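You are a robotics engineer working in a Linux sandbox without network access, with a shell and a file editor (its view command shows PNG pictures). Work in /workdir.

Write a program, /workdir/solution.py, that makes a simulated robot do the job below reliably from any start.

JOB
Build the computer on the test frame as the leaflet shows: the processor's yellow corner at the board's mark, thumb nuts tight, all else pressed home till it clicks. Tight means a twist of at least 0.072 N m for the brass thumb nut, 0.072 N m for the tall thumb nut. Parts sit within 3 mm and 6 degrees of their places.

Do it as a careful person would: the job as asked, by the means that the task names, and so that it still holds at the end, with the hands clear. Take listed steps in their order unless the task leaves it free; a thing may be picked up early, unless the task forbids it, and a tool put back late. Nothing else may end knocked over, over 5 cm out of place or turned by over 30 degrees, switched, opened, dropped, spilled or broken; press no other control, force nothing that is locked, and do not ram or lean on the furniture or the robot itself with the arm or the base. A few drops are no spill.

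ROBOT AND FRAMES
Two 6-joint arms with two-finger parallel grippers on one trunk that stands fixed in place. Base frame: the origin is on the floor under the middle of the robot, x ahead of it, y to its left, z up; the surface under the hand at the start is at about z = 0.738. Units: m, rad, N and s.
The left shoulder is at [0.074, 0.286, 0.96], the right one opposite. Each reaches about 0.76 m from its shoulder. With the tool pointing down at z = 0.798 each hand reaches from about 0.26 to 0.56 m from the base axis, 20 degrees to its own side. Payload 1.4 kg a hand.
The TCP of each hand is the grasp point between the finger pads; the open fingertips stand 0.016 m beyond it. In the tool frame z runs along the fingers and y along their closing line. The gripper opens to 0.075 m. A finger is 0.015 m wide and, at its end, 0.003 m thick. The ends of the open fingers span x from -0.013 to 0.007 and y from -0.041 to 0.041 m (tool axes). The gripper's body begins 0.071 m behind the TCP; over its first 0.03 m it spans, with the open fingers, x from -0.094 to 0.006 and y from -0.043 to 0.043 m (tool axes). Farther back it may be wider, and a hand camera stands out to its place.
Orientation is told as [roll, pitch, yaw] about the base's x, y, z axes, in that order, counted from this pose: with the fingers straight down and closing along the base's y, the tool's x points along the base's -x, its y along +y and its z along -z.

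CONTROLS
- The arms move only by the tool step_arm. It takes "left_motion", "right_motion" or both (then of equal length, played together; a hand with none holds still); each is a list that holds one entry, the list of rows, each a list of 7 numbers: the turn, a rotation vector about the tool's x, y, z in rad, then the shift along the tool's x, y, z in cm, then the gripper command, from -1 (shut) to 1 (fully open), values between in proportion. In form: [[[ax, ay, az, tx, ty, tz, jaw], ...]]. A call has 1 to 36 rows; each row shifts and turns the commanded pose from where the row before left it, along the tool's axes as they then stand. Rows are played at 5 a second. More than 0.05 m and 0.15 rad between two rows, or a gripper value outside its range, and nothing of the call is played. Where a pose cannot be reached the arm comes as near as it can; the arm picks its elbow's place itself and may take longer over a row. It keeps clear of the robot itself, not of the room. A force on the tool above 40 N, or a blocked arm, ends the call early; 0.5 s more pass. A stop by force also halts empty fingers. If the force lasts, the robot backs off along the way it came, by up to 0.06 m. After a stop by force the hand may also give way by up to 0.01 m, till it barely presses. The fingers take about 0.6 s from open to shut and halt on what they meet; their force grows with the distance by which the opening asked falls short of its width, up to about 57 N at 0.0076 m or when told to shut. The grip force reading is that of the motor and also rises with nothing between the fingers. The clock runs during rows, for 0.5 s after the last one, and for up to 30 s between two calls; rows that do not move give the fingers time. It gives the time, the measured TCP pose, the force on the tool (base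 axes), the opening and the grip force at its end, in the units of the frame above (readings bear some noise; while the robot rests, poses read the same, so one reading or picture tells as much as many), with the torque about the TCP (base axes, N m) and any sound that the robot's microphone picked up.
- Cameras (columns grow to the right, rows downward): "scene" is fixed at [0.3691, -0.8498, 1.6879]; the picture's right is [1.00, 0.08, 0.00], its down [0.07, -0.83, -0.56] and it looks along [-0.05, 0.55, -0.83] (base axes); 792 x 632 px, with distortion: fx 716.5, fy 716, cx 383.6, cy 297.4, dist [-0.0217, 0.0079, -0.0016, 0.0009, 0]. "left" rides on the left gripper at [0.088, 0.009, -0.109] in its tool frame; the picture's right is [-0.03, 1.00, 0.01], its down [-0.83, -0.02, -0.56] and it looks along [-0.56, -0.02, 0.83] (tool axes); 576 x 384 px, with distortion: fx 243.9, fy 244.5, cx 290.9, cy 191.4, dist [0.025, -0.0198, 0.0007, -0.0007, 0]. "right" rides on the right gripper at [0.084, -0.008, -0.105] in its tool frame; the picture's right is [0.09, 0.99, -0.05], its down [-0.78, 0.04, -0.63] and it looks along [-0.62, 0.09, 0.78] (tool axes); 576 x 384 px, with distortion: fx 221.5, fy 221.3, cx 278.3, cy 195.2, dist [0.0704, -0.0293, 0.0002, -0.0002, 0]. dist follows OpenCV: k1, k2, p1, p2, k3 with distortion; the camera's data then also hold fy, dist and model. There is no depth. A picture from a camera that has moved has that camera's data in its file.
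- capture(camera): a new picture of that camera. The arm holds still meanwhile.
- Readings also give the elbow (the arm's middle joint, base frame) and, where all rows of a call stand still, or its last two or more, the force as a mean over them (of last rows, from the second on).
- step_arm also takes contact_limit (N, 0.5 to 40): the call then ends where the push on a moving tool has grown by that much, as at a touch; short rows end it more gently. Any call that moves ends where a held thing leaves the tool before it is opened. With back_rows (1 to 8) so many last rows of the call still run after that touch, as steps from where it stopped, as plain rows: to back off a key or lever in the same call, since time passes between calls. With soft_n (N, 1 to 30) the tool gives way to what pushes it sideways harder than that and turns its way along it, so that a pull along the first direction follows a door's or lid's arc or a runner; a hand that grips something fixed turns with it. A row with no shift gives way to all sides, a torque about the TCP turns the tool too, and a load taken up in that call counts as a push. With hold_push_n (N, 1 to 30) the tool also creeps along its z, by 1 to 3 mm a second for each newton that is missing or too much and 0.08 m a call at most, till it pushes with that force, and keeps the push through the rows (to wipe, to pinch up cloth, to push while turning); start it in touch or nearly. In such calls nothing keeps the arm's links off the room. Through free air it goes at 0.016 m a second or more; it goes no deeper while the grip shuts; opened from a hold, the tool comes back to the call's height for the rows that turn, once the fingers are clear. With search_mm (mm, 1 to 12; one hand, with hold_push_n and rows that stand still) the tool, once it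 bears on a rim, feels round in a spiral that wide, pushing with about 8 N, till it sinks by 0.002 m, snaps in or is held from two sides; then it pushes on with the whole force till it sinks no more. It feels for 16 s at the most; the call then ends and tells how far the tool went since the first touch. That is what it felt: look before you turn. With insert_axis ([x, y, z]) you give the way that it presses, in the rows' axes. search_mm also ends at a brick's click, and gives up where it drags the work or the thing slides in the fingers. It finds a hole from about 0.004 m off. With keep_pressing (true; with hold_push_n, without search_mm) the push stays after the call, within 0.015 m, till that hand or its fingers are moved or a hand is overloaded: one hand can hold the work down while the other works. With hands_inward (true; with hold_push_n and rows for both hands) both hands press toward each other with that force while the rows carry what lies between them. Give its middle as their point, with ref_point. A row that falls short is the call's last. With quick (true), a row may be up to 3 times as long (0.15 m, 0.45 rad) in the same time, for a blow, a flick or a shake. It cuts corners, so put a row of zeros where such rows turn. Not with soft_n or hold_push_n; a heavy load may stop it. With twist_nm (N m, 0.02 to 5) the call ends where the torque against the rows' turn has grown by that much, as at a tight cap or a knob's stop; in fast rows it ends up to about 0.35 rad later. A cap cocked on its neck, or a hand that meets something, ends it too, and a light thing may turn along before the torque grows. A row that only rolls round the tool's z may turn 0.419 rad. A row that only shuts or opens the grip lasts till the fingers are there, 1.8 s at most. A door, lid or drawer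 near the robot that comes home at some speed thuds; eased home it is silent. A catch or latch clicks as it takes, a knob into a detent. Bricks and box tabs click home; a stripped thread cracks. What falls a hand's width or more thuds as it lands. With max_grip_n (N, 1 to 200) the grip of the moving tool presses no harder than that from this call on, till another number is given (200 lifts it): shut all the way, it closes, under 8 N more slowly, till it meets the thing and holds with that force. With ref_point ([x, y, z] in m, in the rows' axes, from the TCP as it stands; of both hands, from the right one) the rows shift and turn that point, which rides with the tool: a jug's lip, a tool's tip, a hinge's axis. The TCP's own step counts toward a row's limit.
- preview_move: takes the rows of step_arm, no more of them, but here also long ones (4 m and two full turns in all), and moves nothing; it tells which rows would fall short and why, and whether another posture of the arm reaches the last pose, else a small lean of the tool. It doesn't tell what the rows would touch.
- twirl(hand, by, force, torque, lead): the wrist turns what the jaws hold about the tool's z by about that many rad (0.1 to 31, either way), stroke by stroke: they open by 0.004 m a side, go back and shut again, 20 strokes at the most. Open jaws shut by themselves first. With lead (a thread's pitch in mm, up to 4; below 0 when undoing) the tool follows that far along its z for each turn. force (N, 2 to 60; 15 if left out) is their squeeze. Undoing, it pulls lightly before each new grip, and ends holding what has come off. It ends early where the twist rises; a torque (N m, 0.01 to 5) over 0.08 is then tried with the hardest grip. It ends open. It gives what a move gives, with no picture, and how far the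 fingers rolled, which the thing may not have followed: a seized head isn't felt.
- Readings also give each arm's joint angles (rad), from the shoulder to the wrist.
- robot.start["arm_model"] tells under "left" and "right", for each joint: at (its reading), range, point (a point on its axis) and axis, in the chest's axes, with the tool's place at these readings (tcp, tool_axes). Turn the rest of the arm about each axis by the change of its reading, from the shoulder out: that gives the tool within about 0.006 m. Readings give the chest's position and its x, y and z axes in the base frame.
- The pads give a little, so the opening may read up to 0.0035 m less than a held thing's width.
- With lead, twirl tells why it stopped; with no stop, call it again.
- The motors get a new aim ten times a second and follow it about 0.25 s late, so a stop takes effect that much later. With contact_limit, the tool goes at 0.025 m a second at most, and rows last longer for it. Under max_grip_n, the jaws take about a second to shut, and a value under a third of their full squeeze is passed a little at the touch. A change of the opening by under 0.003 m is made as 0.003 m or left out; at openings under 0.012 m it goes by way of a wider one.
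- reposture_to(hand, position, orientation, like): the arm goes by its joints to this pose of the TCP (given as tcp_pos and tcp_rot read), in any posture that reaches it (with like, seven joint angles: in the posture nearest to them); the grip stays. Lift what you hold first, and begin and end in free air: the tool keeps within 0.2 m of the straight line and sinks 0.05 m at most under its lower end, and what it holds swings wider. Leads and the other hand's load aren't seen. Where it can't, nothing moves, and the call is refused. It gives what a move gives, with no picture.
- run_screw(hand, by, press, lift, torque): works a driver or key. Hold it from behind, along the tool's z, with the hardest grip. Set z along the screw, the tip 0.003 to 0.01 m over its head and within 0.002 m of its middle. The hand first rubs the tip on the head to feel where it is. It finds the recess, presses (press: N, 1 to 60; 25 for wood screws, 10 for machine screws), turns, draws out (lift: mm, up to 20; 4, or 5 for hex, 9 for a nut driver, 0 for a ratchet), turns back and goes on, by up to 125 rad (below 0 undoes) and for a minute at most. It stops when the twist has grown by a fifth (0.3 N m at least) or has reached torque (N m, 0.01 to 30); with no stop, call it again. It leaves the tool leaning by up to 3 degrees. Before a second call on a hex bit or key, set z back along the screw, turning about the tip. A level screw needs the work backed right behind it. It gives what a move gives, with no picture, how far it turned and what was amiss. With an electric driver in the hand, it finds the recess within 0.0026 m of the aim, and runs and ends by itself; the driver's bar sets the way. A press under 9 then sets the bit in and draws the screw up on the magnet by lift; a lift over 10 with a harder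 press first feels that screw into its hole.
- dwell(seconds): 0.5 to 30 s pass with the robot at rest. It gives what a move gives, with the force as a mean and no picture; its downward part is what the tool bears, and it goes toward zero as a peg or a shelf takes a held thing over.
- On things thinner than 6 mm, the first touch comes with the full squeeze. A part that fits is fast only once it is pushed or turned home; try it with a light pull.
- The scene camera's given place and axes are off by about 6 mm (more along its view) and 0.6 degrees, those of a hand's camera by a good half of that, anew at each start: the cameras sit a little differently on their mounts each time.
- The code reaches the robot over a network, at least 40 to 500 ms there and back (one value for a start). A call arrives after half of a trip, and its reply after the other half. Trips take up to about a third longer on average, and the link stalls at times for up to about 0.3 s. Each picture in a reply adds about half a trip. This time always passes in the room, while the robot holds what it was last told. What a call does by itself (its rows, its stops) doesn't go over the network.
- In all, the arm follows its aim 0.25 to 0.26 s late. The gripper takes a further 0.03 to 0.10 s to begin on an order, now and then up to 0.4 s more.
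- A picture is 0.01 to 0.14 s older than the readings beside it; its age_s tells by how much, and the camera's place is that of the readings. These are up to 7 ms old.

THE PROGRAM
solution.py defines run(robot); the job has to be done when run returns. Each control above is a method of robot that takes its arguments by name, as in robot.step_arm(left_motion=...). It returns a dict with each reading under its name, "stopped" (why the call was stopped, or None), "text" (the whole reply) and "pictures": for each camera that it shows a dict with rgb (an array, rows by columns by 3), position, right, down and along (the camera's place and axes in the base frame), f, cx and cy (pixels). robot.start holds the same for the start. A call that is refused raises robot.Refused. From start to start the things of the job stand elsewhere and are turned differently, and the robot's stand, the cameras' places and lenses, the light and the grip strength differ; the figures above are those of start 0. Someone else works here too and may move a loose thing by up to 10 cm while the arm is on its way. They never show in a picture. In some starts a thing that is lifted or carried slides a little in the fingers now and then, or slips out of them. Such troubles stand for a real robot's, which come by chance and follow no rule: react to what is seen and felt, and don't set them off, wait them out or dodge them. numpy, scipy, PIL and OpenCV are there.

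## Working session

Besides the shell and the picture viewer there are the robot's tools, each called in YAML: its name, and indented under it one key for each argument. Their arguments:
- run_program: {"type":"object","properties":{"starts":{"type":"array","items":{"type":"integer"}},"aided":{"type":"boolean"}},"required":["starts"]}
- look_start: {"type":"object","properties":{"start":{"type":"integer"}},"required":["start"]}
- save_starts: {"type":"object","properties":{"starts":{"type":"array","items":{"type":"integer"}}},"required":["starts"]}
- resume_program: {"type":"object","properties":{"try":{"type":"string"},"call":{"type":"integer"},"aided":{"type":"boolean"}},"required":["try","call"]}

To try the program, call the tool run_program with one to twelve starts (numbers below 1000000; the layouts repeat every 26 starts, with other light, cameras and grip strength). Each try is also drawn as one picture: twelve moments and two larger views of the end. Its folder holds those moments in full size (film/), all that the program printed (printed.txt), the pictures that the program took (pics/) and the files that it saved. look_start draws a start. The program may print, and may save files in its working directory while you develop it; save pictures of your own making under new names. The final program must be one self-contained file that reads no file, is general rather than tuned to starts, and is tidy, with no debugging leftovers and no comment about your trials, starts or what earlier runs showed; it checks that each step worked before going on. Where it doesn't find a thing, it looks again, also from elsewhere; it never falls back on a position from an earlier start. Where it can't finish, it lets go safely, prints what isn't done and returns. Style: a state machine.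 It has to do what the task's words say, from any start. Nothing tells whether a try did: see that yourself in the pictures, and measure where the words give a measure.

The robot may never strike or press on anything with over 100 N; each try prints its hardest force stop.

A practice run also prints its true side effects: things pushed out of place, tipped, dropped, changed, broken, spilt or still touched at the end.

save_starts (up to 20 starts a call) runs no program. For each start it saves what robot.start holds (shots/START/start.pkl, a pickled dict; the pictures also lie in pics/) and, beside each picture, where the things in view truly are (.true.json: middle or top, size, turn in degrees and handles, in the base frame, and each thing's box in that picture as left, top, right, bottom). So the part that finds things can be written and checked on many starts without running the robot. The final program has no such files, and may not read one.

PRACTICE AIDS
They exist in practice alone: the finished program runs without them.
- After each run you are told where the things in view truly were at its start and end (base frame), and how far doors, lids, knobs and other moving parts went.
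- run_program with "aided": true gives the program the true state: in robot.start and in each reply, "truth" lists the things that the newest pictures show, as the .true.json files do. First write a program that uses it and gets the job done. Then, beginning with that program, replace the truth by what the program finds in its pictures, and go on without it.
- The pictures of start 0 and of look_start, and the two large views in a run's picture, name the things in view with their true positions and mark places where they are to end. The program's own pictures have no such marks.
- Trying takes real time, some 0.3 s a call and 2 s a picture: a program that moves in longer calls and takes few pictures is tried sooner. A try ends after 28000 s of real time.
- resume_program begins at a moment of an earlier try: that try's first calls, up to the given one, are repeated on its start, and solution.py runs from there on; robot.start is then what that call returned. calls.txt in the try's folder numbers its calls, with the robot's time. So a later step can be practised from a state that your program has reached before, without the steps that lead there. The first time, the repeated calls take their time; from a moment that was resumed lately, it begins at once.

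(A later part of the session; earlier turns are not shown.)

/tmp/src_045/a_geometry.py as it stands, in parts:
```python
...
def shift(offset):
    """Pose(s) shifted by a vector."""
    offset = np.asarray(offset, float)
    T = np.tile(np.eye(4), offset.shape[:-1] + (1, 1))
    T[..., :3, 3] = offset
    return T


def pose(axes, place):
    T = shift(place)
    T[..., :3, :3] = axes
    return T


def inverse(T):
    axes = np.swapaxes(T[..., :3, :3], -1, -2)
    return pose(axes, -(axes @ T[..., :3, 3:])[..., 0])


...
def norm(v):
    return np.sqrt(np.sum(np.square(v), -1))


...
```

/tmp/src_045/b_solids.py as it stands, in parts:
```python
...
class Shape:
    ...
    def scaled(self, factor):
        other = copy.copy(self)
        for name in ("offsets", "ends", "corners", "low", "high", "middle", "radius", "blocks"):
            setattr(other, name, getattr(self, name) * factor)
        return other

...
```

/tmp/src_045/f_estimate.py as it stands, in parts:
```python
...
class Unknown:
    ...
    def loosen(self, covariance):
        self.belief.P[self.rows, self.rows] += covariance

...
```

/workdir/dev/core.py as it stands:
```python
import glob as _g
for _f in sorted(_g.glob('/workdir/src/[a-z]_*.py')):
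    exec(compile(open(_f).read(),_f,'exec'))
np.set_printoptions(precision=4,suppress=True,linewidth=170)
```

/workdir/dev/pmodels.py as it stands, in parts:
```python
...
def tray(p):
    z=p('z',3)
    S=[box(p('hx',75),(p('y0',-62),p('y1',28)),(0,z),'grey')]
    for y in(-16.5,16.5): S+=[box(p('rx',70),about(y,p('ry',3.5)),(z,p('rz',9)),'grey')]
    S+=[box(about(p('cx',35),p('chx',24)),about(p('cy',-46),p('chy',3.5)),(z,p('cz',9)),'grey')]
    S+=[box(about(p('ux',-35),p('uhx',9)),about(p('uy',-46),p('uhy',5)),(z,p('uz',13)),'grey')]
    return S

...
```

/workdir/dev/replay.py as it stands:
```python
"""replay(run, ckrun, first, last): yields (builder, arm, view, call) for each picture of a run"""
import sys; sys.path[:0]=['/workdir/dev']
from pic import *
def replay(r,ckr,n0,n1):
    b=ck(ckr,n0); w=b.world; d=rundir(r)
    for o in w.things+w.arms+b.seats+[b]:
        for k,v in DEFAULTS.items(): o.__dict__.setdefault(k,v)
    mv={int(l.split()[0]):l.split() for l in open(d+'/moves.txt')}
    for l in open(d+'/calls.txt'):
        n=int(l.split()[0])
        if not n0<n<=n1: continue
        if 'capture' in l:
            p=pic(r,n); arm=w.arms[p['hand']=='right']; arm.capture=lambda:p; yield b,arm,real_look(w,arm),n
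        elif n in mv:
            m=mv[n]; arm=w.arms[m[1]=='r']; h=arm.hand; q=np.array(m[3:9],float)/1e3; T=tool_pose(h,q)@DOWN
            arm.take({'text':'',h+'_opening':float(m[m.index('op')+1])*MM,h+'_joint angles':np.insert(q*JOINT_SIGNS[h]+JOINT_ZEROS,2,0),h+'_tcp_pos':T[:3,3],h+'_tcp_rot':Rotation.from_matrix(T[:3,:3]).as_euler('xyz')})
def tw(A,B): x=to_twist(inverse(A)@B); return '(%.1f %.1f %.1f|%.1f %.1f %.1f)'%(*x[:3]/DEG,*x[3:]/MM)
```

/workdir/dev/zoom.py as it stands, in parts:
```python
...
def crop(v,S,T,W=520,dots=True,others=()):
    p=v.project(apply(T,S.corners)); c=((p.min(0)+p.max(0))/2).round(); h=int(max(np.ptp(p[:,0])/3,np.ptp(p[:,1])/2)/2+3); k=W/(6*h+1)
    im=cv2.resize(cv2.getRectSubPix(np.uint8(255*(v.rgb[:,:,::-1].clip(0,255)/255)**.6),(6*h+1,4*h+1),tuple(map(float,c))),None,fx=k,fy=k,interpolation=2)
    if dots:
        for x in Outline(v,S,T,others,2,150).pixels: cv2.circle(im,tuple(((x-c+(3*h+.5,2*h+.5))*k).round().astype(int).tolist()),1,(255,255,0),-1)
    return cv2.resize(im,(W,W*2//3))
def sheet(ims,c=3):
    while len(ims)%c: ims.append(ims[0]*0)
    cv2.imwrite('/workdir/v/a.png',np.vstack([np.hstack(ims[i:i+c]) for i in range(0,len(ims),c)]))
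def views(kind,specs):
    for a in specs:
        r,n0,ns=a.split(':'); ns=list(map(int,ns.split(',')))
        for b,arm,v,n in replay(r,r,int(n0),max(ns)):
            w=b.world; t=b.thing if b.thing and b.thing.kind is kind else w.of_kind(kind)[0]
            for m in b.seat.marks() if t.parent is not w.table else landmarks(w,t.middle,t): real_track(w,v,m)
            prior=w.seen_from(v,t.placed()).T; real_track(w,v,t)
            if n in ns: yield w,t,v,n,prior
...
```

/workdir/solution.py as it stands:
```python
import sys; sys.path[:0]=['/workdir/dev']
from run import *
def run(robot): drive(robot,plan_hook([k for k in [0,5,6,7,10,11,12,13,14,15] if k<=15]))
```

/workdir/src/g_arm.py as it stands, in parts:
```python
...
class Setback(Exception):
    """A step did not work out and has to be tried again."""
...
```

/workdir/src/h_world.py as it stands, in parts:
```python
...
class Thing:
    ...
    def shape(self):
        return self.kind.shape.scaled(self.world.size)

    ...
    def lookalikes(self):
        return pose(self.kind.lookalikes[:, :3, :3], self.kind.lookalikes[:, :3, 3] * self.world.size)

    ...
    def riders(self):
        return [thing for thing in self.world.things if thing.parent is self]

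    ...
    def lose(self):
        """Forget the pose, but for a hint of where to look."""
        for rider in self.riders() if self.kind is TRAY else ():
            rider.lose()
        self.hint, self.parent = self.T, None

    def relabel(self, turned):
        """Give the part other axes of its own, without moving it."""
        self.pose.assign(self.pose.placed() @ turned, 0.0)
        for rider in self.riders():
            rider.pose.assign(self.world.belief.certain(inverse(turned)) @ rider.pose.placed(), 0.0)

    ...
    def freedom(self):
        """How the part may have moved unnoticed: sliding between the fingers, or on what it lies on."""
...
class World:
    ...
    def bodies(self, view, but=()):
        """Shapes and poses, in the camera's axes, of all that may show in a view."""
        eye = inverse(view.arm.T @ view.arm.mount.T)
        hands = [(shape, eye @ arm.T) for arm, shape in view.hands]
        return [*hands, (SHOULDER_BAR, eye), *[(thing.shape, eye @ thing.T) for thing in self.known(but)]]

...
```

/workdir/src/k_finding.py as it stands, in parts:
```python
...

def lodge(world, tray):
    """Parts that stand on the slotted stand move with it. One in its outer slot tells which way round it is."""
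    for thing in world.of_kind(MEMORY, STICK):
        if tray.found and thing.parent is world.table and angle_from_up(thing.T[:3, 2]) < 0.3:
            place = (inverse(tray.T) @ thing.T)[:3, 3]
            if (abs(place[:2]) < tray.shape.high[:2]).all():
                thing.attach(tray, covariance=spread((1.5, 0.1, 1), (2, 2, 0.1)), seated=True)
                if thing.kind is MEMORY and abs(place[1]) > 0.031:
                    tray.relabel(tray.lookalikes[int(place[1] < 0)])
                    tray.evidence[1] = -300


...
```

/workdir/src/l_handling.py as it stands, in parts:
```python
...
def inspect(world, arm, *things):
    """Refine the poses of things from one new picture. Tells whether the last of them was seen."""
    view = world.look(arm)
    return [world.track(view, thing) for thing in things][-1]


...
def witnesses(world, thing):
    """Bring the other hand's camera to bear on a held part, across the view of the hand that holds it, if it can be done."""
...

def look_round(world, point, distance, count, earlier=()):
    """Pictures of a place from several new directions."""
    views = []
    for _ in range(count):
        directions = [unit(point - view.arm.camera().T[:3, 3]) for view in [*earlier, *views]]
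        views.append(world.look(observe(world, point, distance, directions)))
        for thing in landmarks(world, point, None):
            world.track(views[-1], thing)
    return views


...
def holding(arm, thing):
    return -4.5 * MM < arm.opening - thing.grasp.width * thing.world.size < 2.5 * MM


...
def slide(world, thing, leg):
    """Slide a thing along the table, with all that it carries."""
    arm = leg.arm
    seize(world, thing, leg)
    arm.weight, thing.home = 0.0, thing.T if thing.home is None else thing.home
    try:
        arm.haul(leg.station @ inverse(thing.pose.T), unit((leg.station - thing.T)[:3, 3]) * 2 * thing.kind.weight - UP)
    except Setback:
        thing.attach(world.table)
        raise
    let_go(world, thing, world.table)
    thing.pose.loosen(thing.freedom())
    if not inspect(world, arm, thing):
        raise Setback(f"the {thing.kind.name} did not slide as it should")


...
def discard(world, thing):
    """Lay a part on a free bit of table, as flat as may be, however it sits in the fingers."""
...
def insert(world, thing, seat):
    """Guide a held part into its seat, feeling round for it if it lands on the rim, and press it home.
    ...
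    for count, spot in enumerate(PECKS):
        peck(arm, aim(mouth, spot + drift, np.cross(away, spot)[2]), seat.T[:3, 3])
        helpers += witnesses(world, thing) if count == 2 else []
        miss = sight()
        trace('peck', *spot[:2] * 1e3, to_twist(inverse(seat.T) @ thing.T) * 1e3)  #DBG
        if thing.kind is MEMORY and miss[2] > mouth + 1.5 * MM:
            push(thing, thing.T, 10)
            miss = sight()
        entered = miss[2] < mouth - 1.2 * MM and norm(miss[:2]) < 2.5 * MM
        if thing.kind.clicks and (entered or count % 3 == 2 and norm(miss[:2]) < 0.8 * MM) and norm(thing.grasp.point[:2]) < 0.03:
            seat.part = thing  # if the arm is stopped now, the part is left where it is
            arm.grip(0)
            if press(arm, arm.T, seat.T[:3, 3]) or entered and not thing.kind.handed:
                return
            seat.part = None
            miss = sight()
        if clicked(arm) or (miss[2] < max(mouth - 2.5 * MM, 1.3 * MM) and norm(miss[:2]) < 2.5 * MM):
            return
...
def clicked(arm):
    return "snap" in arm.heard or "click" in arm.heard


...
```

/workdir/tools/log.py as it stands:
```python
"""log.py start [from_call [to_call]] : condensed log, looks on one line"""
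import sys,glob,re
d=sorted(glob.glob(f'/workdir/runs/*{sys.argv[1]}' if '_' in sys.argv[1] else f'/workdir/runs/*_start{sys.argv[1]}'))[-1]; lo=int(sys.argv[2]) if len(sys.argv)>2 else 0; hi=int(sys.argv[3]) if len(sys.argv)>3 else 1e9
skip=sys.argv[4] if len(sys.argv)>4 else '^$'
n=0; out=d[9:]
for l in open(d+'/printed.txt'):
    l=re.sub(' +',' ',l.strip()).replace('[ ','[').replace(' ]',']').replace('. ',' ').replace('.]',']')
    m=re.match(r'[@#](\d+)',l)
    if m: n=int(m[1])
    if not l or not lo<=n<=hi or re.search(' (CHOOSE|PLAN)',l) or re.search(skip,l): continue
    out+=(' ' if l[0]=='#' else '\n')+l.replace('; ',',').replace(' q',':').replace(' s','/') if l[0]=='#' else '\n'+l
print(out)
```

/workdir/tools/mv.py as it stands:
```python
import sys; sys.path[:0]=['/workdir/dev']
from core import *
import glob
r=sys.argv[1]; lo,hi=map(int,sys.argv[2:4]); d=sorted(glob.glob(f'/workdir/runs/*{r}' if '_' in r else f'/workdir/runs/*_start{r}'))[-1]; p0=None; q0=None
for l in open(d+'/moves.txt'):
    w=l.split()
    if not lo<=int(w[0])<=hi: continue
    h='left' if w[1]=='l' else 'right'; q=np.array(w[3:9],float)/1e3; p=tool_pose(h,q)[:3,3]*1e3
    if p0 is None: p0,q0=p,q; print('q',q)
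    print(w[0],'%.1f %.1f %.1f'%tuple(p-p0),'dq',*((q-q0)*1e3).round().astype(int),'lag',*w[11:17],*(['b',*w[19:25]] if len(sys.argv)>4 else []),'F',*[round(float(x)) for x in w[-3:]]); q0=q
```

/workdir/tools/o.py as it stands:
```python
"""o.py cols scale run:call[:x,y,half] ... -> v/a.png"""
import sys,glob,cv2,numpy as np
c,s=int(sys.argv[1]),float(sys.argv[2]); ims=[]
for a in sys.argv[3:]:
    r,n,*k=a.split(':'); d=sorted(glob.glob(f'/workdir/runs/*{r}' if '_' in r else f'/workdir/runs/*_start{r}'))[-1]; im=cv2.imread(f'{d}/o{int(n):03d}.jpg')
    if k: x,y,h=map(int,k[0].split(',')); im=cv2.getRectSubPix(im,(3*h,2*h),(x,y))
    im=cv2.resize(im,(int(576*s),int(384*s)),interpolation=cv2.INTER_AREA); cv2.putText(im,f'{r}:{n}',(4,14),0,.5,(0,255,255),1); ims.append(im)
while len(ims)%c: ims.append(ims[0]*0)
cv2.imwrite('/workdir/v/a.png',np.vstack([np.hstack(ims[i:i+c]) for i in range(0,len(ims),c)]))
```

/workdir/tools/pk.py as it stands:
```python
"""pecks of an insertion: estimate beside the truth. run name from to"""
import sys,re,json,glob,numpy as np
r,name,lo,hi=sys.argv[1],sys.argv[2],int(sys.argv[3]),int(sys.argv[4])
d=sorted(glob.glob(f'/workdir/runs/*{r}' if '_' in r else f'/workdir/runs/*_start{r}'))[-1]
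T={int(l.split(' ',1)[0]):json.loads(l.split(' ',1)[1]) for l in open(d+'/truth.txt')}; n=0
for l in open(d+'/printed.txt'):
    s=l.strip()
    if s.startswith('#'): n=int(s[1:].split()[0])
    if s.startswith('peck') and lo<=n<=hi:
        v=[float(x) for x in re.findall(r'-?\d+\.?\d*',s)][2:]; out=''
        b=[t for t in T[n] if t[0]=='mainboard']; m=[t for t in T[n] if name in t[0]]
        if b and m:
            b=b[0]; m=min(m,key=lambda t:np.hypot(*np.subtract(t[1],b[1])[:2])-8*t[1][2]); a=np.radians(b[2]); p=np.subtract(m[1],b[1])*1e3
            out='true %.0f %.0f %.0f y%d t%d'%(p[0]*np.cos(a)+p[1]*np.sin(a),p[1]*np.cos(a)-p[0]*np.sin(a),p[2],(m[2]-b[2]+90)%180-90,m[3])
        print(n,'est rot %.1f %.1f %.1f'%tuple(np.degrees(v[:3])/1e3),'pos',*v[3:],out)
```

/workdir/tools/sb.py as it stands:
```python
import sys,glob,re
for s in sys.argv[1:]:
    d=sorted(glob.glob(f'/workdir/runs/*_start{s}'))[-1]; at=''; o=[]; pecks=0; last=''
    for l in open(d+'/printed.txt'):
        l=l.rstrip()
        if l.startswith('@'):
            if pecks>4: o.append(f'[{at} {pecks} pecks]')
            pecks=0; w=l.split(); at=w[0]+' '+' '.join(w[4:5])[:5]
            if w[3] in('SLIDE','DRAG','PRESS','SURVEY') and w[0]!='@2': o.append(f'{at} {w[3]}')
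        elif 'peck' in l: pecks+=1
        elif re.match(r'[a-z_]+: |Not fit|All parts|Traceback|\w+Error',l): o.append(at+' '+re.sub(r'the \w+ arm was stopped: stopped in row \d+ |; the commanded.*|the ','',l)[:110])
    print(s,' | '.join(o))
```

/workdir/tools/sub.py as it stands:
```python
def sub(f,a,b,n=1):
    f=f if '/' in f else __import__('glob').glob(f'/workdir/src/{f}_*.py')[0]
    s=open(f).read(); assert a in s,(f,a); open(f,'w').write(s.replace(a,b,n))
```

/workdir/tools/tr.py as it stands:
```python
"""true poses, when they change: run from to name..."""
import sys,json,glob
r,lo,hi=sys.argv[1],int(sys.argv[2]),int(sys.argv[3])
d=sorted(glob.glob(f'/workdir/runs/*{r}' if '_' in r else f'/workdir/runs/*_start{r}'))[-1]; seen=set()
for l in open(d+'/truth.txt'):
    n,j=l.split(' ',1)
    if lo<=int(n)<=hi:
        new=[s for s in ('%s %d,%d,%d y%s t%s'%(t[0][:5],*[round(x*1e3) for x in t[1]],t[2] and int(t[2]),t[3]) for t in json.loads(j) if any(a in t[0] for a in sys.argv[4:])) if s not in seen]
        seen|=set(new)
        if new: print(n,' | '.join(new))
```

```bash
cd /workdir && cat > /tmp/p.py <<'EOF'
import sys,re; sys.path.insert(0,'tools')
from sub import sub
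sub('k','''def lodge(world, tray):
    """Parts that stand on the slotted stand move with it. One in its outer slot tells which way round it is."""
''','''def slot_in(tray, module):
    """Each long slot of the stand takes just one module. One in the outer slot tells which way round the stand is."""
    along, across = module.pose.T[:2, 3]
    module.pose.T = shift((-along, 0, 0)) @ module.pose.T
    module.evidence *= abs(along) < 0.006
    if sum(rider.kind is MEMORY and abs(rider.pose.T[1, 3] - across) < 0.015 for rider in tray.riders()) > 1:
        module.lose()
    elif abs(across) > 0.031:
        tray.relabel(tray.lookalikes[int(across < 0)])
        tray.evidence[1] = -300


def lodge(world, tray):
    """Parts that stand on the slotted stand move with it."""
''')
sub('k','''            place = (inverse(tray.T) @ thing.T)[:3, 3]
            if (abs(place[:2]) < tray.shape.high[:2]).all():
''','''            if (abs((inverse(tray.T) @ thing.T)[:2, 3]) < tray.shape.high[:2]).all():
''')
sub('k','''                if thing.kind is MEMORY and abs(place[1]) > 0.031:
                    tray.relabel(tray.lookalikes[int(place[1] < 0)])
                    tray.evidence[1] = -300
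''','''                if thing.kind is MEMORY and abs(thing.pose.T[0, 0]) > 0.98:
                    slot_in(tray, thing)
''')
EOF
python3 /tmp/p.py; python3 tools/log.py 329 440 545 | cut -c1-200 | head -30; python3 tools/tr.py 329 280 830 stick | awk 'NR<14||NR%4==0'
```

```text
runs/059_start329 #442 r memor:73/2
held [-0.4 -0.7 -0] c434
@442 t729 real781 INSERT memory module
witness 2.7 #445 l mainb:49/1,test:74/4,memor:61/0 #446 r mainb:67/6,test:77/3,memor:69/5 #449 r mainb:64/7,test:69/18,memor:66/0 #451 r mainb:63/5,test:71/12,memor:67/1 #454 r mainb:60/5,test:71/8,me
peck 0.0 0.0 [-3 -0.4 -2.7 0.1 -0.3 1.8]
press 9.0 [0.3 0.2 0.2] [-1.6, 0.5, 10.8]
press 15.0 [-0.5 0.5 0.2] [6.1, 3.9, 16.7]
press 20.0 [-0.3 0.2 0.7] [2.3, 0.8, 17.9]
!! 459 ['heard: snap']
press 24.0 [-1.4 -0.3 -1.5] [-0.2, 0.1, 23.4]
@465 t770 real826 CHECK memory module
@465 t770 real827 TAKE boot stick 0.7 R30[0,0,33]= #467 r/lott:52/40,boot NO:26/73
take: the boot stick is not where it was
@467 t774 real829 RECOVER boot stick #471 r mainb:74/4 #473 r/lott:72/17
@473 t786 real836 FIND boot stick
found [404 -202 752] up [0 -1 -0] w0.75 cinf
@477 t794 real846 TAKE boot stick 6.3 R-90[0,0,14]=L30[0,0,33]= #479 r/lott:77/30,boot:73/3 #481 r boot:70/11 #483 r boot:64/11 #490 r boot:71/4 #492 r boot:68/4
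held [2.1 -0.4 1.9] cinf
@492 t818 real859 HAND_OVER boot stick #494 r boot:75/1 #497 l boot:56/20 #499 l boot:56/12 #502 l boot:51/7 #504 l boot:43/4 #510 l boot:45/6 #511 r boot:69/1
@511 t844 real881 INSERT boot stick #514 l mainb:42/64,test:75/3,boot:60/3 #517 l mainb:52/25,test:81/1,boot:64/180
insert: the boot stick has slid too far in the fingers
@517 t858 real895 RECOVER boot stick #523 r mainb:70/4 #524 l boot:53/28
@524 t874 real912 INSERT boot stick #527 l mainb:49/2,test:76/3,boot:66/7 #529 l mainb:52/3,test:77/0,boot:62/6 #534 l mainb:63/11,test:73/9,boot:59/17
peck 0.0 0.0 [6.9 19.4 8.3 9.2 -1 -11.2] #540 l mainb:65/7,test:77/15,boot:59/4
peck -0.0 0.0 [-0.8 -30.1 -5.3 7.8 -1.1 -12.4]
witness 3.2
283 yello 428,-213,770 y65 t0
382 yello 408,-207,750 y70 t93
440 yello 407,-207,750 y70 t93
547 yello 494,-15,793 y-5 t2
554 yello 493,-14,793 y-5 t2
560 yello 492,-14,793 y-5 t2
572 yello 494,-14,793 y-5 t1
584 yello 494,-14,793 y-5 t3
590 yello 491,-14,793 y-5 t2
602 yello 495,-14,793 y-6 t2
608 yello 494,-13,793 y-4 t6
615 yello 496,-15,793 y-5 t10
622 yello 497,-14,793 y-4 t10
641 yello 494,-13,793 y-5 t11
673 yello 496,-14,793 y-5 t11
711 yello 194,483,972 y56 t32
745 yello 537,229,778 y-152 t91
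```

```bash
cd /workdir && python3 tools/o.py 3 0.7 059_start329:499:576,300,170 059_start329:504:576,300,170 059_start329:510:576,300,170 059_start329:511:576,300,170 059_start329:517:576,300,170 059_start329:534:576,300,170; python3 tools/pk.py 329 stick 511 560
```

```text
534 est rot 0.4 1.1 0.5 pos 9.2 -1.0 -11.2 
540 est rot -0.0 -1.7 -0.3 pos 7.8 -1.1 -12.4 
548 est rot -0.8 -1.8 -0.3 pos 8.1 -1.6 -12.5 true -24 -70 8 y-2 t2
554 est rot -1.3 -1.7 -0.4 pos 9.0 -2.0 -12.5 true -25 -69 8 y-2 t2
560 est rot -1.6 -1.8 -0.4 pos 9.1 -2.2 -12.5 true -26 -70 8 y-2 t2
```

View /workdir/v/a.png

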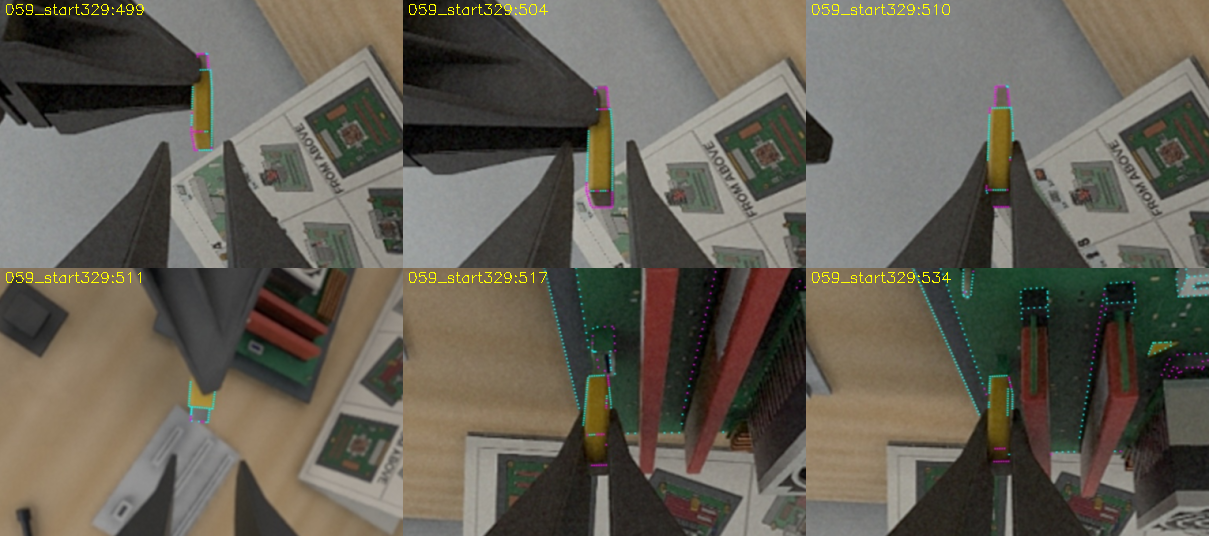

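```bash
cd /workdir && python3 tools/log.py 329 540 562 | cut -c1-200 | sed -n '3,5p'; python3 tools/mv.py 329 505 517; cat > /tmp/a.py <<'EOF'
import sys; sys.path[:0]=['/workdir/dev']
from zoom import *
ims=[]
for w,t,v,n,prior in views(STICK,['329:477:479,483','328:0:0'][:1]+['329:492:494,497','329:511:514','329:524:547']):
    f=w.last[0]; print(n,'q%.2f s%.0f'%(f.quality,w.last[1]),tw(prior,f.pose)); ims.append(crop(v,t.shape.scaled(1.0),f.pose,W=400,others=w.bodies(v,[t])))
sheet(ims)
EOF
python3 /tmp/a.py
```

```text
witness 3.2 #547 r mainb:55/1,test:70/3,boot NO:20/35 #548 l mainb:63/3,test:77/21,boot:63/5
peck 0.0 -0.0 [-13.7 -32.1 -4.9 8.1 -1.6 -12.5] #554 l mainb:66/4,test:76/9,boot:55/6
peck 0.0 0.0 [-22.7 -30.5 -7.7 9 -2 -12.5] #560 l mainb:67/2,test:77/7,boot:51/9
q [-0.771  0.531  0.63  -2.533  0.061  1.135]
505 0.0 0.0 0.0 dq 0 0 0 0 0 0 lag 1 8 3 -6 -2 -5 F -1 1 2
506 -0.1 -0.2 1.1 dq -1 -3 0 2 2 1 lag 0 0 1 -4 -2 -2 F 0 1 -3
507 0.4 0.3 0.0 dq 1 1 -1 4 1 0 lag -1 0 2 -7 -3 -2 F 0 0 1
508 20.7 -22.8 -16.5 dq 914 -73 -426 1640 469 -2670 lag -7 -23 8 -4 14 -2 F 0 0 0
509 13.5 -61.7 45.4 dq -101 -96 -124 280 20 115 lag 2 -21 7 -8 8 1 F -1 0 -3
512 -248.2 -387.2 68.9 dq -1037 -401 176 383 -575 1363 lag -5 -1 6 -10 -8 8 F 3 -2 2
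513 87.7 63.2 -78.4 dq 320 982 -780 -685 310 672 lag 1 6 22 -15 8 -10 F 1 -1 2
515 86.4 67.2 -93.5 dq 4 9 41 -41 -2 -9 lag 6 6 9 -9 -6 -6 F -1 -1 1
516 87.2 66.8 -91.1 dq 2 -4 -1 0 -5 2 lag 5 -26 -9 -3 -5 -8 F -1 1 -1
479 q0.70 s8 (0.4 0.3 0.2|-1.5 0.3 -3.1)
483 q0.64 s11 (-1.9 0.1 -0.1|-0.0 -2.2 1.0)
494 q0.75 s1 (0.3 -0.3 -0.3|0.0 0.5 0.1)
497 q0.56 s6 (2.2 -0.2 -0.7|0.1 1.1 0.1)
514 q0.59 s3 (0.3 0.4 1.5|0.4 -0.0 0.4)
547 q0.18 s69 (0.7 -1.9 0.7|-2.9 -3.2 5.4)
```

View /workdir/v/a.png

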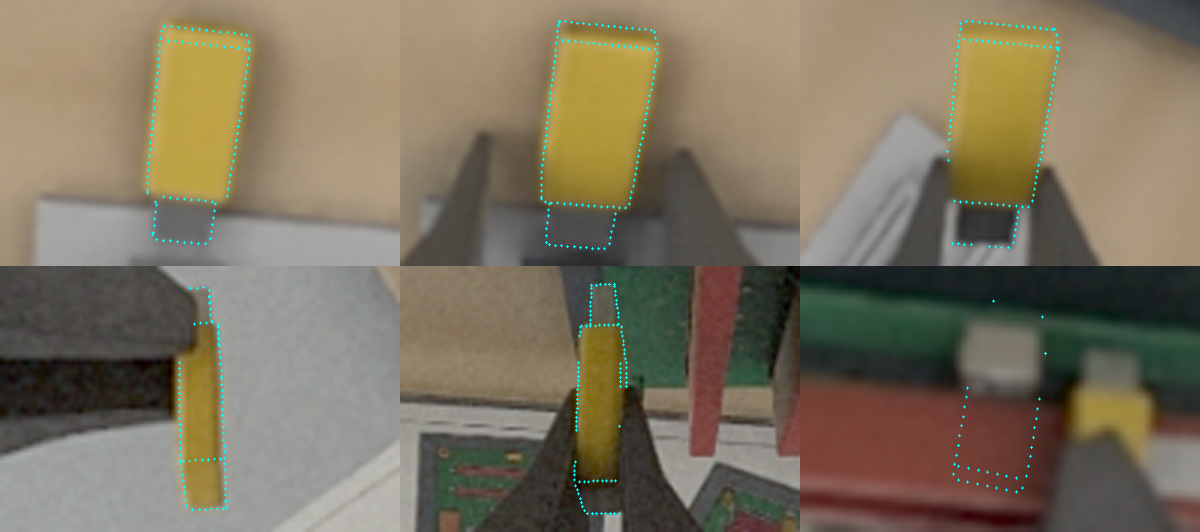

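```bash
cd /workdir && cat > /tmp/p.py <<'EOF'
import sys,re; sys.path.insert(0,'tools')
from sub import sub
sub('l','''        entered = miss[2] < mouth - 1.2 * MM and norm(miss[:2]) < 2.5 * MM
''','''        if count and miss[2] < -5 * MM and not clicked(arm):
            raise Setback(f"the {thing.kind.name} cannot be where it seems to be")
        entered = miss[2] < mouth - 1.2 * MM and norm(miss[:2]) < 2.5 * MM
''')
sub('m','''            thing.pose.loosen(thing.freedom())
            if not (work.found and holding(thing.parent, thing) and inspect(world, thing.parent, thing)):
                discard(world, thing)
''','''            if not (work.found and holding(thing.parent, thing) and reassess(world, thing)):
                discard(world, thing)
''')
sub('l','''def look_round(world''','''def reassess(world, thing):
    """Find out anew, with both cameras, how a part sits in the fingers. Tells whether that worked."""
    helpers = witnesses(world, thing)
    thing.pose.loosen((1 + 2 * len(helpers)) * thing.freedom())
    thing.looks = 0
    return all(inspect(world, eye, thing) is not False for eye in helpers) and inspect(world, thing.parent, thing)


def look_round(world''')
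sub('k','''            if (abs((inverse(tray.T) @ thing.T)[:2, 3]) < tray.shape.high[:2]).all():
''','''            if (abs((inverse(tray.T) @ thing.T)[:2, 3]) < tray.shape.high[:2] + 0.008).all():
''')
EOF
python3 /tmp/p.py; python3 tools/log.py 331 441 510 | cut -c1-200 | grep -vE "^(down|drawn)" | head -24;  python3 tools/tr.py 331 440 520 memory tall
```

```text
runs/059_start331 #441 r/lott:77/158
@441 t730 real823 FIND memory module
found [637 -239 742] up [0 -1 0] w0.62 c356
drag [-49.4 7.8] 44.0 6.0 40.0 335.3
@445 t738 real831 DRAG memory module #447 r/lott:55/31,memor:58/108
@454 t758 real842 FIND memory module
found [607 -235 742] up [0 1 0] w0.52 c351
drag [-74.5 -8.9] 20.0 3.0 40.0 548.2
@458 t768 real850 DRAG memory module #460 r/lott:40/168,memor:60/2
@468 t790 real862 FIND memory module
found [535 -240 743] up [0 -1 0] w0.67 c275
@472 t799 real869 TAKE memory module 10.6 R110[-48,0,16]=L10[0,0,23]=~14 #474 r/lott NO:20/14,memor:61/37 #479 r memor:67/23 #484 r memor:67/24
take: the jaws stopped at 0.0 mm on the memory module
@491 t820 real883 RECOVER memory module #496 r mainb:48/101 #498 r/lott NO:12/19 #500 r/lott NO:25/502 #502 r/lott NO:20/57
@502 t842 real897 FIND memory module
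found [533 -238 743] up [0 -1 0] w0.75 c607
plan: no way brings the memory module to its seat
@506 t849 real904 RECOVER memory module #510 r mainb:75/29
441 tall  457,283,748 y-129 t88 | tall  437,-256,748 y-52 t88 | memor 482,49,786 y-84 t0 | memor 615,-250,747 y68 t80
456 memor 587,-246,747 y69 t77
470 tall  395,-245,747 y163 t89 | memor 515,-250,747 y68 t77
496 memor 518,-251,747 y66 t79
```

```bash
cd /workdir && for d in runs/0[3-5]*; do n=$(grep -c "^@.*INSERT" $d/printed.txt); if [ "$n" -ge 3 ]; then echo -n "${d:5:3}:${d: -3}:$n"; grep -B40 -E "^[a-z_]+: .*left the tool" $d/printed.txt | grep -E "^@|^[a-z_]+: .*left the tool" | grep -B1 "left the tool" | grep "^@" | awk '{printf "[%s %s %s]", $1,$4,$5}'; echo -n "  "; fi; done
```

```text
031:t16:19  031:rt6:3  033:t11:18  033:t16:13  033:rt6:12  045:t16:17  045:rt6:7[@417 TIGHTEN brass]  047:t11:5  047:t16:5  047:rt6:5  048:260:21[@752 TAKE processor][@1210 TAKE cooling][@1285 INSERT fan]  048:261:3  051:264:10[@160 TIGHTEN brass][@376 TIGHTEN brass][@634 TIGHTEN brass]  053:264:18[@159 TIGHTEN brass][@376 TIGHTEN brass][@630 TIGHTEN brass][@1714 SLIDE slotted][@2254 HAND_OVER network]  053:265:16  053:280:13[@349 TIGHTEN brass][@1844 HAND_OVER memory]  053:289:3  054:280:12[@101 TAKE processor][@148 TAKE processor][@863 SLIDE slotted]  054:289:10  055:274:10  055:283:10  055:313:12[@105 TAKE processor]  055:314:10  055:319:9  055:320:12[@141 INSERT processor]  056:313:5  056:319:10  056:321:9  056:322:10[@124 TAKE storage]  056:324:12  056:325:11  059:327:10  059:328:11[@221 RECOVER heat][@316 INSERT fan][@565 HAND_OVER network]  059:329:13  059:330:10  059:331:7  059:333:10  
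```

```bash
cd /workdir && cp dev/stub_full.py solution.py && cat solution.py tools/mk.sh && timeout 500 tools/mk.sh 19 2>&1 | tail -5 | cut -c1-200
```

```text
import sys; sys.path[:0]=['/workdir/dev']
from run import *
def hook(b,state):
    if b.seat.setbacks>=7 and state is not State.RECOVER: return State.DONE
def run(robot): drive(robot,hook)
#!/bin/bash
python /workdir/dev/mock.py $1 t 2>&1 | grep "slide \|drag \|Trace\|Error\|:\|END\|stroke . [4-9][0-9]" | cut -c1-110 | tr -s ' ' | uniq -c | tr -s ' ' | sed 's/^ 1 //' | head -14 | tr '\n' '|' | sed "s/^/$1: /"; echo; rm -rf /tmp/mock$1
19: slide L 20.0 7.6 [-19.9 29.4 -17. ] 4.3 1.6 2.5|END @1898 t3239 real60 |
```

run_program:
  starts: [334,336,339,347]
  aided: true

```text
start 334: the program ran to its end; ended at 3133 s after 2178 calls; force stops 0; side effects: the hand isn't clear of tc fan; picture: runs/060_start334/film.png
truly, at the start (base frame, m): test frame middle [0.553, 0.124, 0.761], turned -90.0 degrees; mainboard middle [0.579, 0.4, 0.758], turned 104.0 degrees; processor middle [0.36, 0.073, 0.756], turned 121.0 degrees; heat sink middle [0.509, -0.067, 0.761], turned -73.0 degrees; brass thumb nut middle [0.518, 0.253, 0.75], turned 159.0 degrees; brass thumb nut middle [0.529, -0.311, 0.75], turned -9.0 degrees; brass thumb nut middle [0.324, 0.305, 0.75], turned 137.0 degrees; brass thumb nut middle [0.349, 0.333, 0.75], turned 23.0 degrees; storage module middle [0.366, -0.076, 0.751], turned -86.0 degrees; tall thumb nut middle [0.376, 0.155, 0.75], turned -42.0 degrees; tall thumb nut middle [0.544, -0.167, 0.75], turned -113.0 degrees; cooling fan middle [0.484, -0.227, 0.751], turned -116.0 degrees; fan guard middle [0.615, -0.397, 0.748], turned 169.0 degrees; memory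 module middle [0.633, -0.174, 0.763], turned 101.0 degrees; memory module middle [0.662, -0.168, 0.763], turned -79.0 degrees; network card middle [0.354, -0.216, 0.748], turned 152.0 degrees
truly, at the end (base frame, m): test frame middle [0.543, 0.161, 0.761], turned -109.0 degrees; mainboard middle [0.543, 0.162, 0.783], turned -109.0 degrees; heat sink middle [0.555, 0.162, 0.793], turned -110.0 degrees; brass thumb nut middle [0.499, 0.253, 0.779], turned -169.0 degrees; brass thumb nut middle [0.588, 0.069, 0.779], turned -43.0 degrees; brass thumb nut middle [0.616, 0.212, 0.779], turned -49.0 degrees; storage module middle [0.536, 0.097, 0.776], turned -109.0 degrees; tall thumb nut middle [0.541, 0.123, 0.799], turned -103.0 degrees; tall thumb nut middle [0.569, 0.202, 0.799], turned -163.0 degrees; cooling fan middle [0.555, 0.162, 0.811], turned -110.0 degrees; fan guard middle [0.555, 0.162, 0.818], turned -110.0 degrees; memory module middle [0.633, -0.174, 0.763], turned 101.0 degrees; memory module middle [0.662, -0.168, 0.763], turned -79.0 degrees; network card middle [0.354, -0.216, 0.748], turned 152.0 degrees; yellow boot stick middle [0.599, -0.233, 0.768], turned 89.0 degrees; slotted stand middle [0.628, -0.175, 0.75], turned -79.0 degrees

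start 336: the program ran to its end; ended at 2952 s after 1786 calls; force stops 0; side effects: none; picture: runs/060_start336/film.png
truly, at the start (base frame, m): test frame middle [0.51, 0.221, 0.761], turned -101.0 degrees; mainboard middle [0.637, 0.489, 0.759], turned -148.0 degrees; processor middle [0.374, -0.007, 0.757], turned -95.0 degrees; heat sink middle [0.637, -0.291, 0.761], turned 128.0 degrees; brass thumb nut middle [0.568, 0.342, 0.75], turned -77.0 degrees; brass thumb nut middle [0.302, -0.278, 0.75], turned 124.0 degrees; brass thumb nut middle [0.469, 0.426, 0.75], turned 45.0 degrees; brass thumb nut middle [0.472, 0.511, 0.75], turned -40.0 degrees; storage module middle [0.374, -0.155, 0.751], turned 157.0 degrees; tall thumb nut middle [0.305, 0.035, 0.75], turned -31.0 degrees; tall thumb nut middle [0.436, 0.494, 0.75], turned 160.0 degrees; cooling fan middle [0.319, -0.11, 0.751], turned 60.0 degrees; fan guard middle [0.441, -0.218, 0.749], turned -96.0 degrees; memory module middle [0.549, -0.098, 0.763], turned 88.0 degrees; memory module middle [0.579, -0.099, 0.763], turned 88.0 degrees; network card middle [0.45, 0.064, 0.749], turned -106.0 degrees
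truly, at the end (base frame, m): test frame middle [0.508, 0.221, 0.761], turned -101.0 degrees; mainboard middle [0.508, 0.221, 0.783], turned -101.0 degrees; heat sink middle [0.52, 0.223, 0.793], turned -101.0 degrees; brass thumb nut middle [0.424, 0.164, 0.779], turned 63.0 degrees; brass thumb nut middle [0.566, 0.137, 0.779], turned 52.0 degrees; brass thumb nut middle [0.451, 0.306, 0.779], turned -78.0 degrees; brass thumb nut middle [0.573, 0.282, 0.779], turned 6.0 degrees; storage module middle [0.511, 0.156, 0.777], turned -101.0 degrees; tall thumb nut middle [0.512, 0.182, 0.799], turned -31.0 degrees; tall thumb nut middle [0.527, 0.264, 0.799], turned 59.0 degrees; cooling fan middle [0.52, 0.223, 0.811], turned -101.0 degrees; fan guard middle [0.52, 0.223, 0.818], turned -10.0 degrees; memory module middle [0.475, 0.227, 0.786], turned -101.0 degrees; memory module middle [0.453, 0.231, 0.786], turned -101.0 degrees; network card middle [0.523, 0.287, 0.792], turned -100.0 degrees; yellow boot stick middle [0.437, 0.234, 0.793], turned 79.0 degrees

start 339: the program ran to its end; ended at 2814 s after 1885 calls; force stops 0; side effects: none; picture: runs/060_start339/film.png
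truly, at the start (base frame, m): test frame middle [0.504, 0.085, 0.763], turned -34.0 degrees; mainboard middle [0.606, 0.316, 0.76], turned -6.0 degrees; processor middle [0.381, -0.108, 0.758], turned -103.0 degrees; heat sink middle [0.46, -0.146, 0.762], turned -130.0 degrees; brass thumb nut middle [0.425, 0.3, 0.751], turned -93.0 degrees; brass thumb nut middle [0.479, -0.238, 0.751], turned -34.0 degrees; brass thumb nut middle [0.383, 0.327, 0.751], turned -49.0 degrees; brass thumb nut middle [0.459, 0.424, 0.751], turned -127.0 degrees; storage module middle [0.338, -0.246, 0.752], turned 56.0 degrees; tall thumb nut middle [0.345, -0.19, 0.751], turned -116.0 degrees; tall thumb nut middle [0.466, 0.331, 0.751], turned 175.0 degrees; cooling fan middle [0.415, -0.383, 0.752], turned -30.0 degrees; fan guard middle [0.614, -0.306, 0.75], turned -39.0 degrees; memory module middle [0.626, -0.129, 0.764], turned 71.0 degrees; memory module middle [0.655, -0.139, 0.764], turned 71.0 degrees; network card middle [0.726, -0.249, 0.75], turned -7.0 degrees
truly, at the end (base frame, m): test frame middle [0.494, 0.092, 0.763], turned -38.0 degrees; mainboard middle [0.494, 0.093, 0.784], turned -38.0 degrees; heat sink middle [0.496, 0.104, 0.794], turned -38.0 degrees; brass thumb nut middle [0.392, 0.08, 0.78], turned 160.0 degrees; brass thumb nut middle [0.507, -0.011, 0.78], turned -58.0 degrees; brass thumb nut middle [0.469, 0.178, 0.78], turned 131.0 degrees; brass thumb nut middle [0.597, 0.105, 0.78], turned -148.0 degrees; storage module middle [0.554, 0.065, 0.778], turned 142.0 degrees; tall thumb nut middle [0.531, 0.078, 0.801], turned -125.0 degrees; tall thumb nut middle [0.464, 0.13, 0.801], turned 50.0 degrees; cooling fan middle [0.496,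 0.104, 0.813], turned 52.0 degrees; fan guard middle [0.496, 0.104, 0.82], turned 52.0 degrees; memory module middle [0.473, 0.066, 0.788], turned -38.0 degrees; memory module middle [0.46, 0.048, 0.788], turned -38.0 degrees; network card middle [0.442, 0.137, 0.794], turned -38.0 degrees; yellow boot stick middle [0.449, 0.035, 0.795], turned 142.0 degrees

start 347: the program ran to its end; ended at 3741 s after 2295 calls; force stops 0; side effects: tc card is still touched; picture: runs/060_start347/film.png
truly, at the start (base frame, m): test frame middle [0.56, -0.034, 0.751], turned 162.0 degrees; mainboard middle [0.633, 0.217, 0.749], turned 174.0 degrees; processor middle [0.541, -0.552, 0.746], turned 75.0 degrees; heat sink middle [0.397, -0.347, 0.751], turned -128.0 degrees; brass thumb nut middle [0.319, -0.398, 0.74], turned -92.0 degrees; brass thumb nut middle [0.465, 0.138, 0.74], turned -169.0 degrees; brass thumb nut middle [0.427, 0.203, 0.74], turned 49.0 degrees; brass thumb nut middle [0.48, 0.233, 0.74], turned -111.0 degrees; storage module middle [0.416, -0.464, 0.74], turned -104.0 degrees; tall thumb nut middle [0.335, -0.493, 0.739], turned -171.0 degrees; tall thumb nut middle [0.383, -0.016, 0.739], turned 52.0 degrees; cooling fan middle [0.387, -0.192, 0.74], turned -31.0 degrees; fan guard middle [0.69, -0.408, 0.738], turned 77.0 degrees; memory module middle [0.58, -0.3, 0.753], turned -116.0 degrees; memory module middle [0.609, -0.314, 0.753], turned 64.0 degrees; network card middle [0.338, -0.252, 0.738], turned 154.0 degrees
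truly, at the end (base frame, m): test frame middle [0.529, -0.029, 0.751], turned 175.0 degrees; mainboard middle [0.529, -0.028, 0.774], turned 175.0 degrees; heat sink middle [0.532, -0.041, 0.784], turned 175.0 degrees; brass thumb nut middle [0.611, 0.041, 0.77], turned -80.0 degrees; brass thumb nut middle [0.447, -0.098, 0.77], turned 98.0 degrees; brass thumb nut middle [0.46, 0.053, 0.77], turned -120.0 degrees; brass thumb nut middle [0.6, -0.089, 0.77], turned 50.0 degrees; storage module middle [0.461, -0.038, 0.767], turned -5.0 degrees; tall thumb nut middle [0.576, -0.044, 0.791], turned -90.0 degrees; tall thumb nut middle [0.489, -0.036, 0.791], turned -168.0 degrees; cooling fan middle [0.532, -0.041, 0.803], turned -94.0 degrees; fan guard middle [0.532, -0.041, 0.811], turned 86.0 degrees; memory module middle [0.531, 0.007, 0.777], turned 175.0 degrees; memory module middle [0.533, 0.03, 0.777], turned 175.0 degrees; network card middle [0.375, -0.089, 0.967], turned -167.0 degrees; yellow boot stick middle [0.535, 0.047, 0.784], turned -4.0 degrees
```

```bash
cd /workdir; python3 tools/sb.py 334 336 339 347
```

```text
334 @85 mainb set_down: (left hand): held thing left tool | [@192 brass 8 pecks] | @364 brass tighten: (left hand): held thing left tool | @558 brass tighten: (left hand): held thing left tool | @678 brass tighten: (left hand): held thing left tool | @869 mainb SLIDE | @961 brass tighten: (left hand): held thing left tool | @1148 proce take: processor lies otherwise than was thought | @1176 proce PRESS | @1484 tall tighten: (left hand): held thing left tool | @1603 tall tighten: (left hand): held thing left tool | @1736 cooli PRESS | @1824 mainb SLIDE | @1824 mainb slide: jaws stopped at 0.0 mm on mainboard | @1856 mainb SLIDE | @1886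 mainb SLIDE | @1916 mainb SLIDE | @1944 mainb SLIDE | @1973 mainb SLIDE | @1998 mainb SLIDE | @2024 mainb SLIDE | @2049 mainb SLIDE | @2073 mainb SLIDE | @2103 mainb SLIDE | @2132 mainb SLIDE | @2156 mainb SLIDE
336 [@117 brass 25 pecks] | [@465 brass 5 pecks] | @497 brass check: brass thumb nut does not sit on its seat | [@841 proce 7 pecks] | @876 proce PRESS | [@1034 tall 12 pecks] | @1420 fan take: (left hand): held thing left tool | @1458 fan SURVEY | @1783 netwo All parts are fitted.
339 [@116 brass 5 pecks] | [@630 brass 13 pecks] | @694 brass tighten: (left hand): held thing left tool | [@896 proce 9 pecks] | @939 proce PRESS | @991 heat take: heat sink is not where it was | @1431 cooli PRESS | @1510 slott SLIDE | @1865 slott SLIDE | @1881 slott All parts are fitted.
347 [@143 brass 20 pecks] | [@542 brass 18 pecks] | @799 mainb SLIDE | @1176 proce PRESS | [@1413 tall 8 pecks] | @1457 tall tighten: (right hand): held thing left tool | @1741 memor insert: memory module does not go into its seat | [@1741 memor 28 pecks] | [@1997 memor 9 pecks] | [@2176 boot 6 pecks] | @2268 netwo insert: no clear way for left hand | @2269 netwo recover: left arm was stopped: out of reach | @2271 netwo recover: left arm was stopped: out of reach | @2273 netwo recover: left arm was stopped: out of reach | @2275 netwo recover: left arm was stopped: out of reach | @2277 netwo recover: left arm was stopped: out of reach | @2279 netwo recover: left arm was stopped: out of reach | @2281 netwo recover: left arm was stopped: out of reach | @2283 netwo recover: left arm was stopped: out of reach | @2285 netwo recover: left arm was stopped: out of reach | @2287 netwo recover: left arm was stopped: out of reach | @2289 netwo recover: left arm was stopped: out of reach | @2291 netwo finish: left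 arm was stopped: out of reach | @2291 netwo finish: no clear way for left hand | @2291 netwo Not fitted: network card
```

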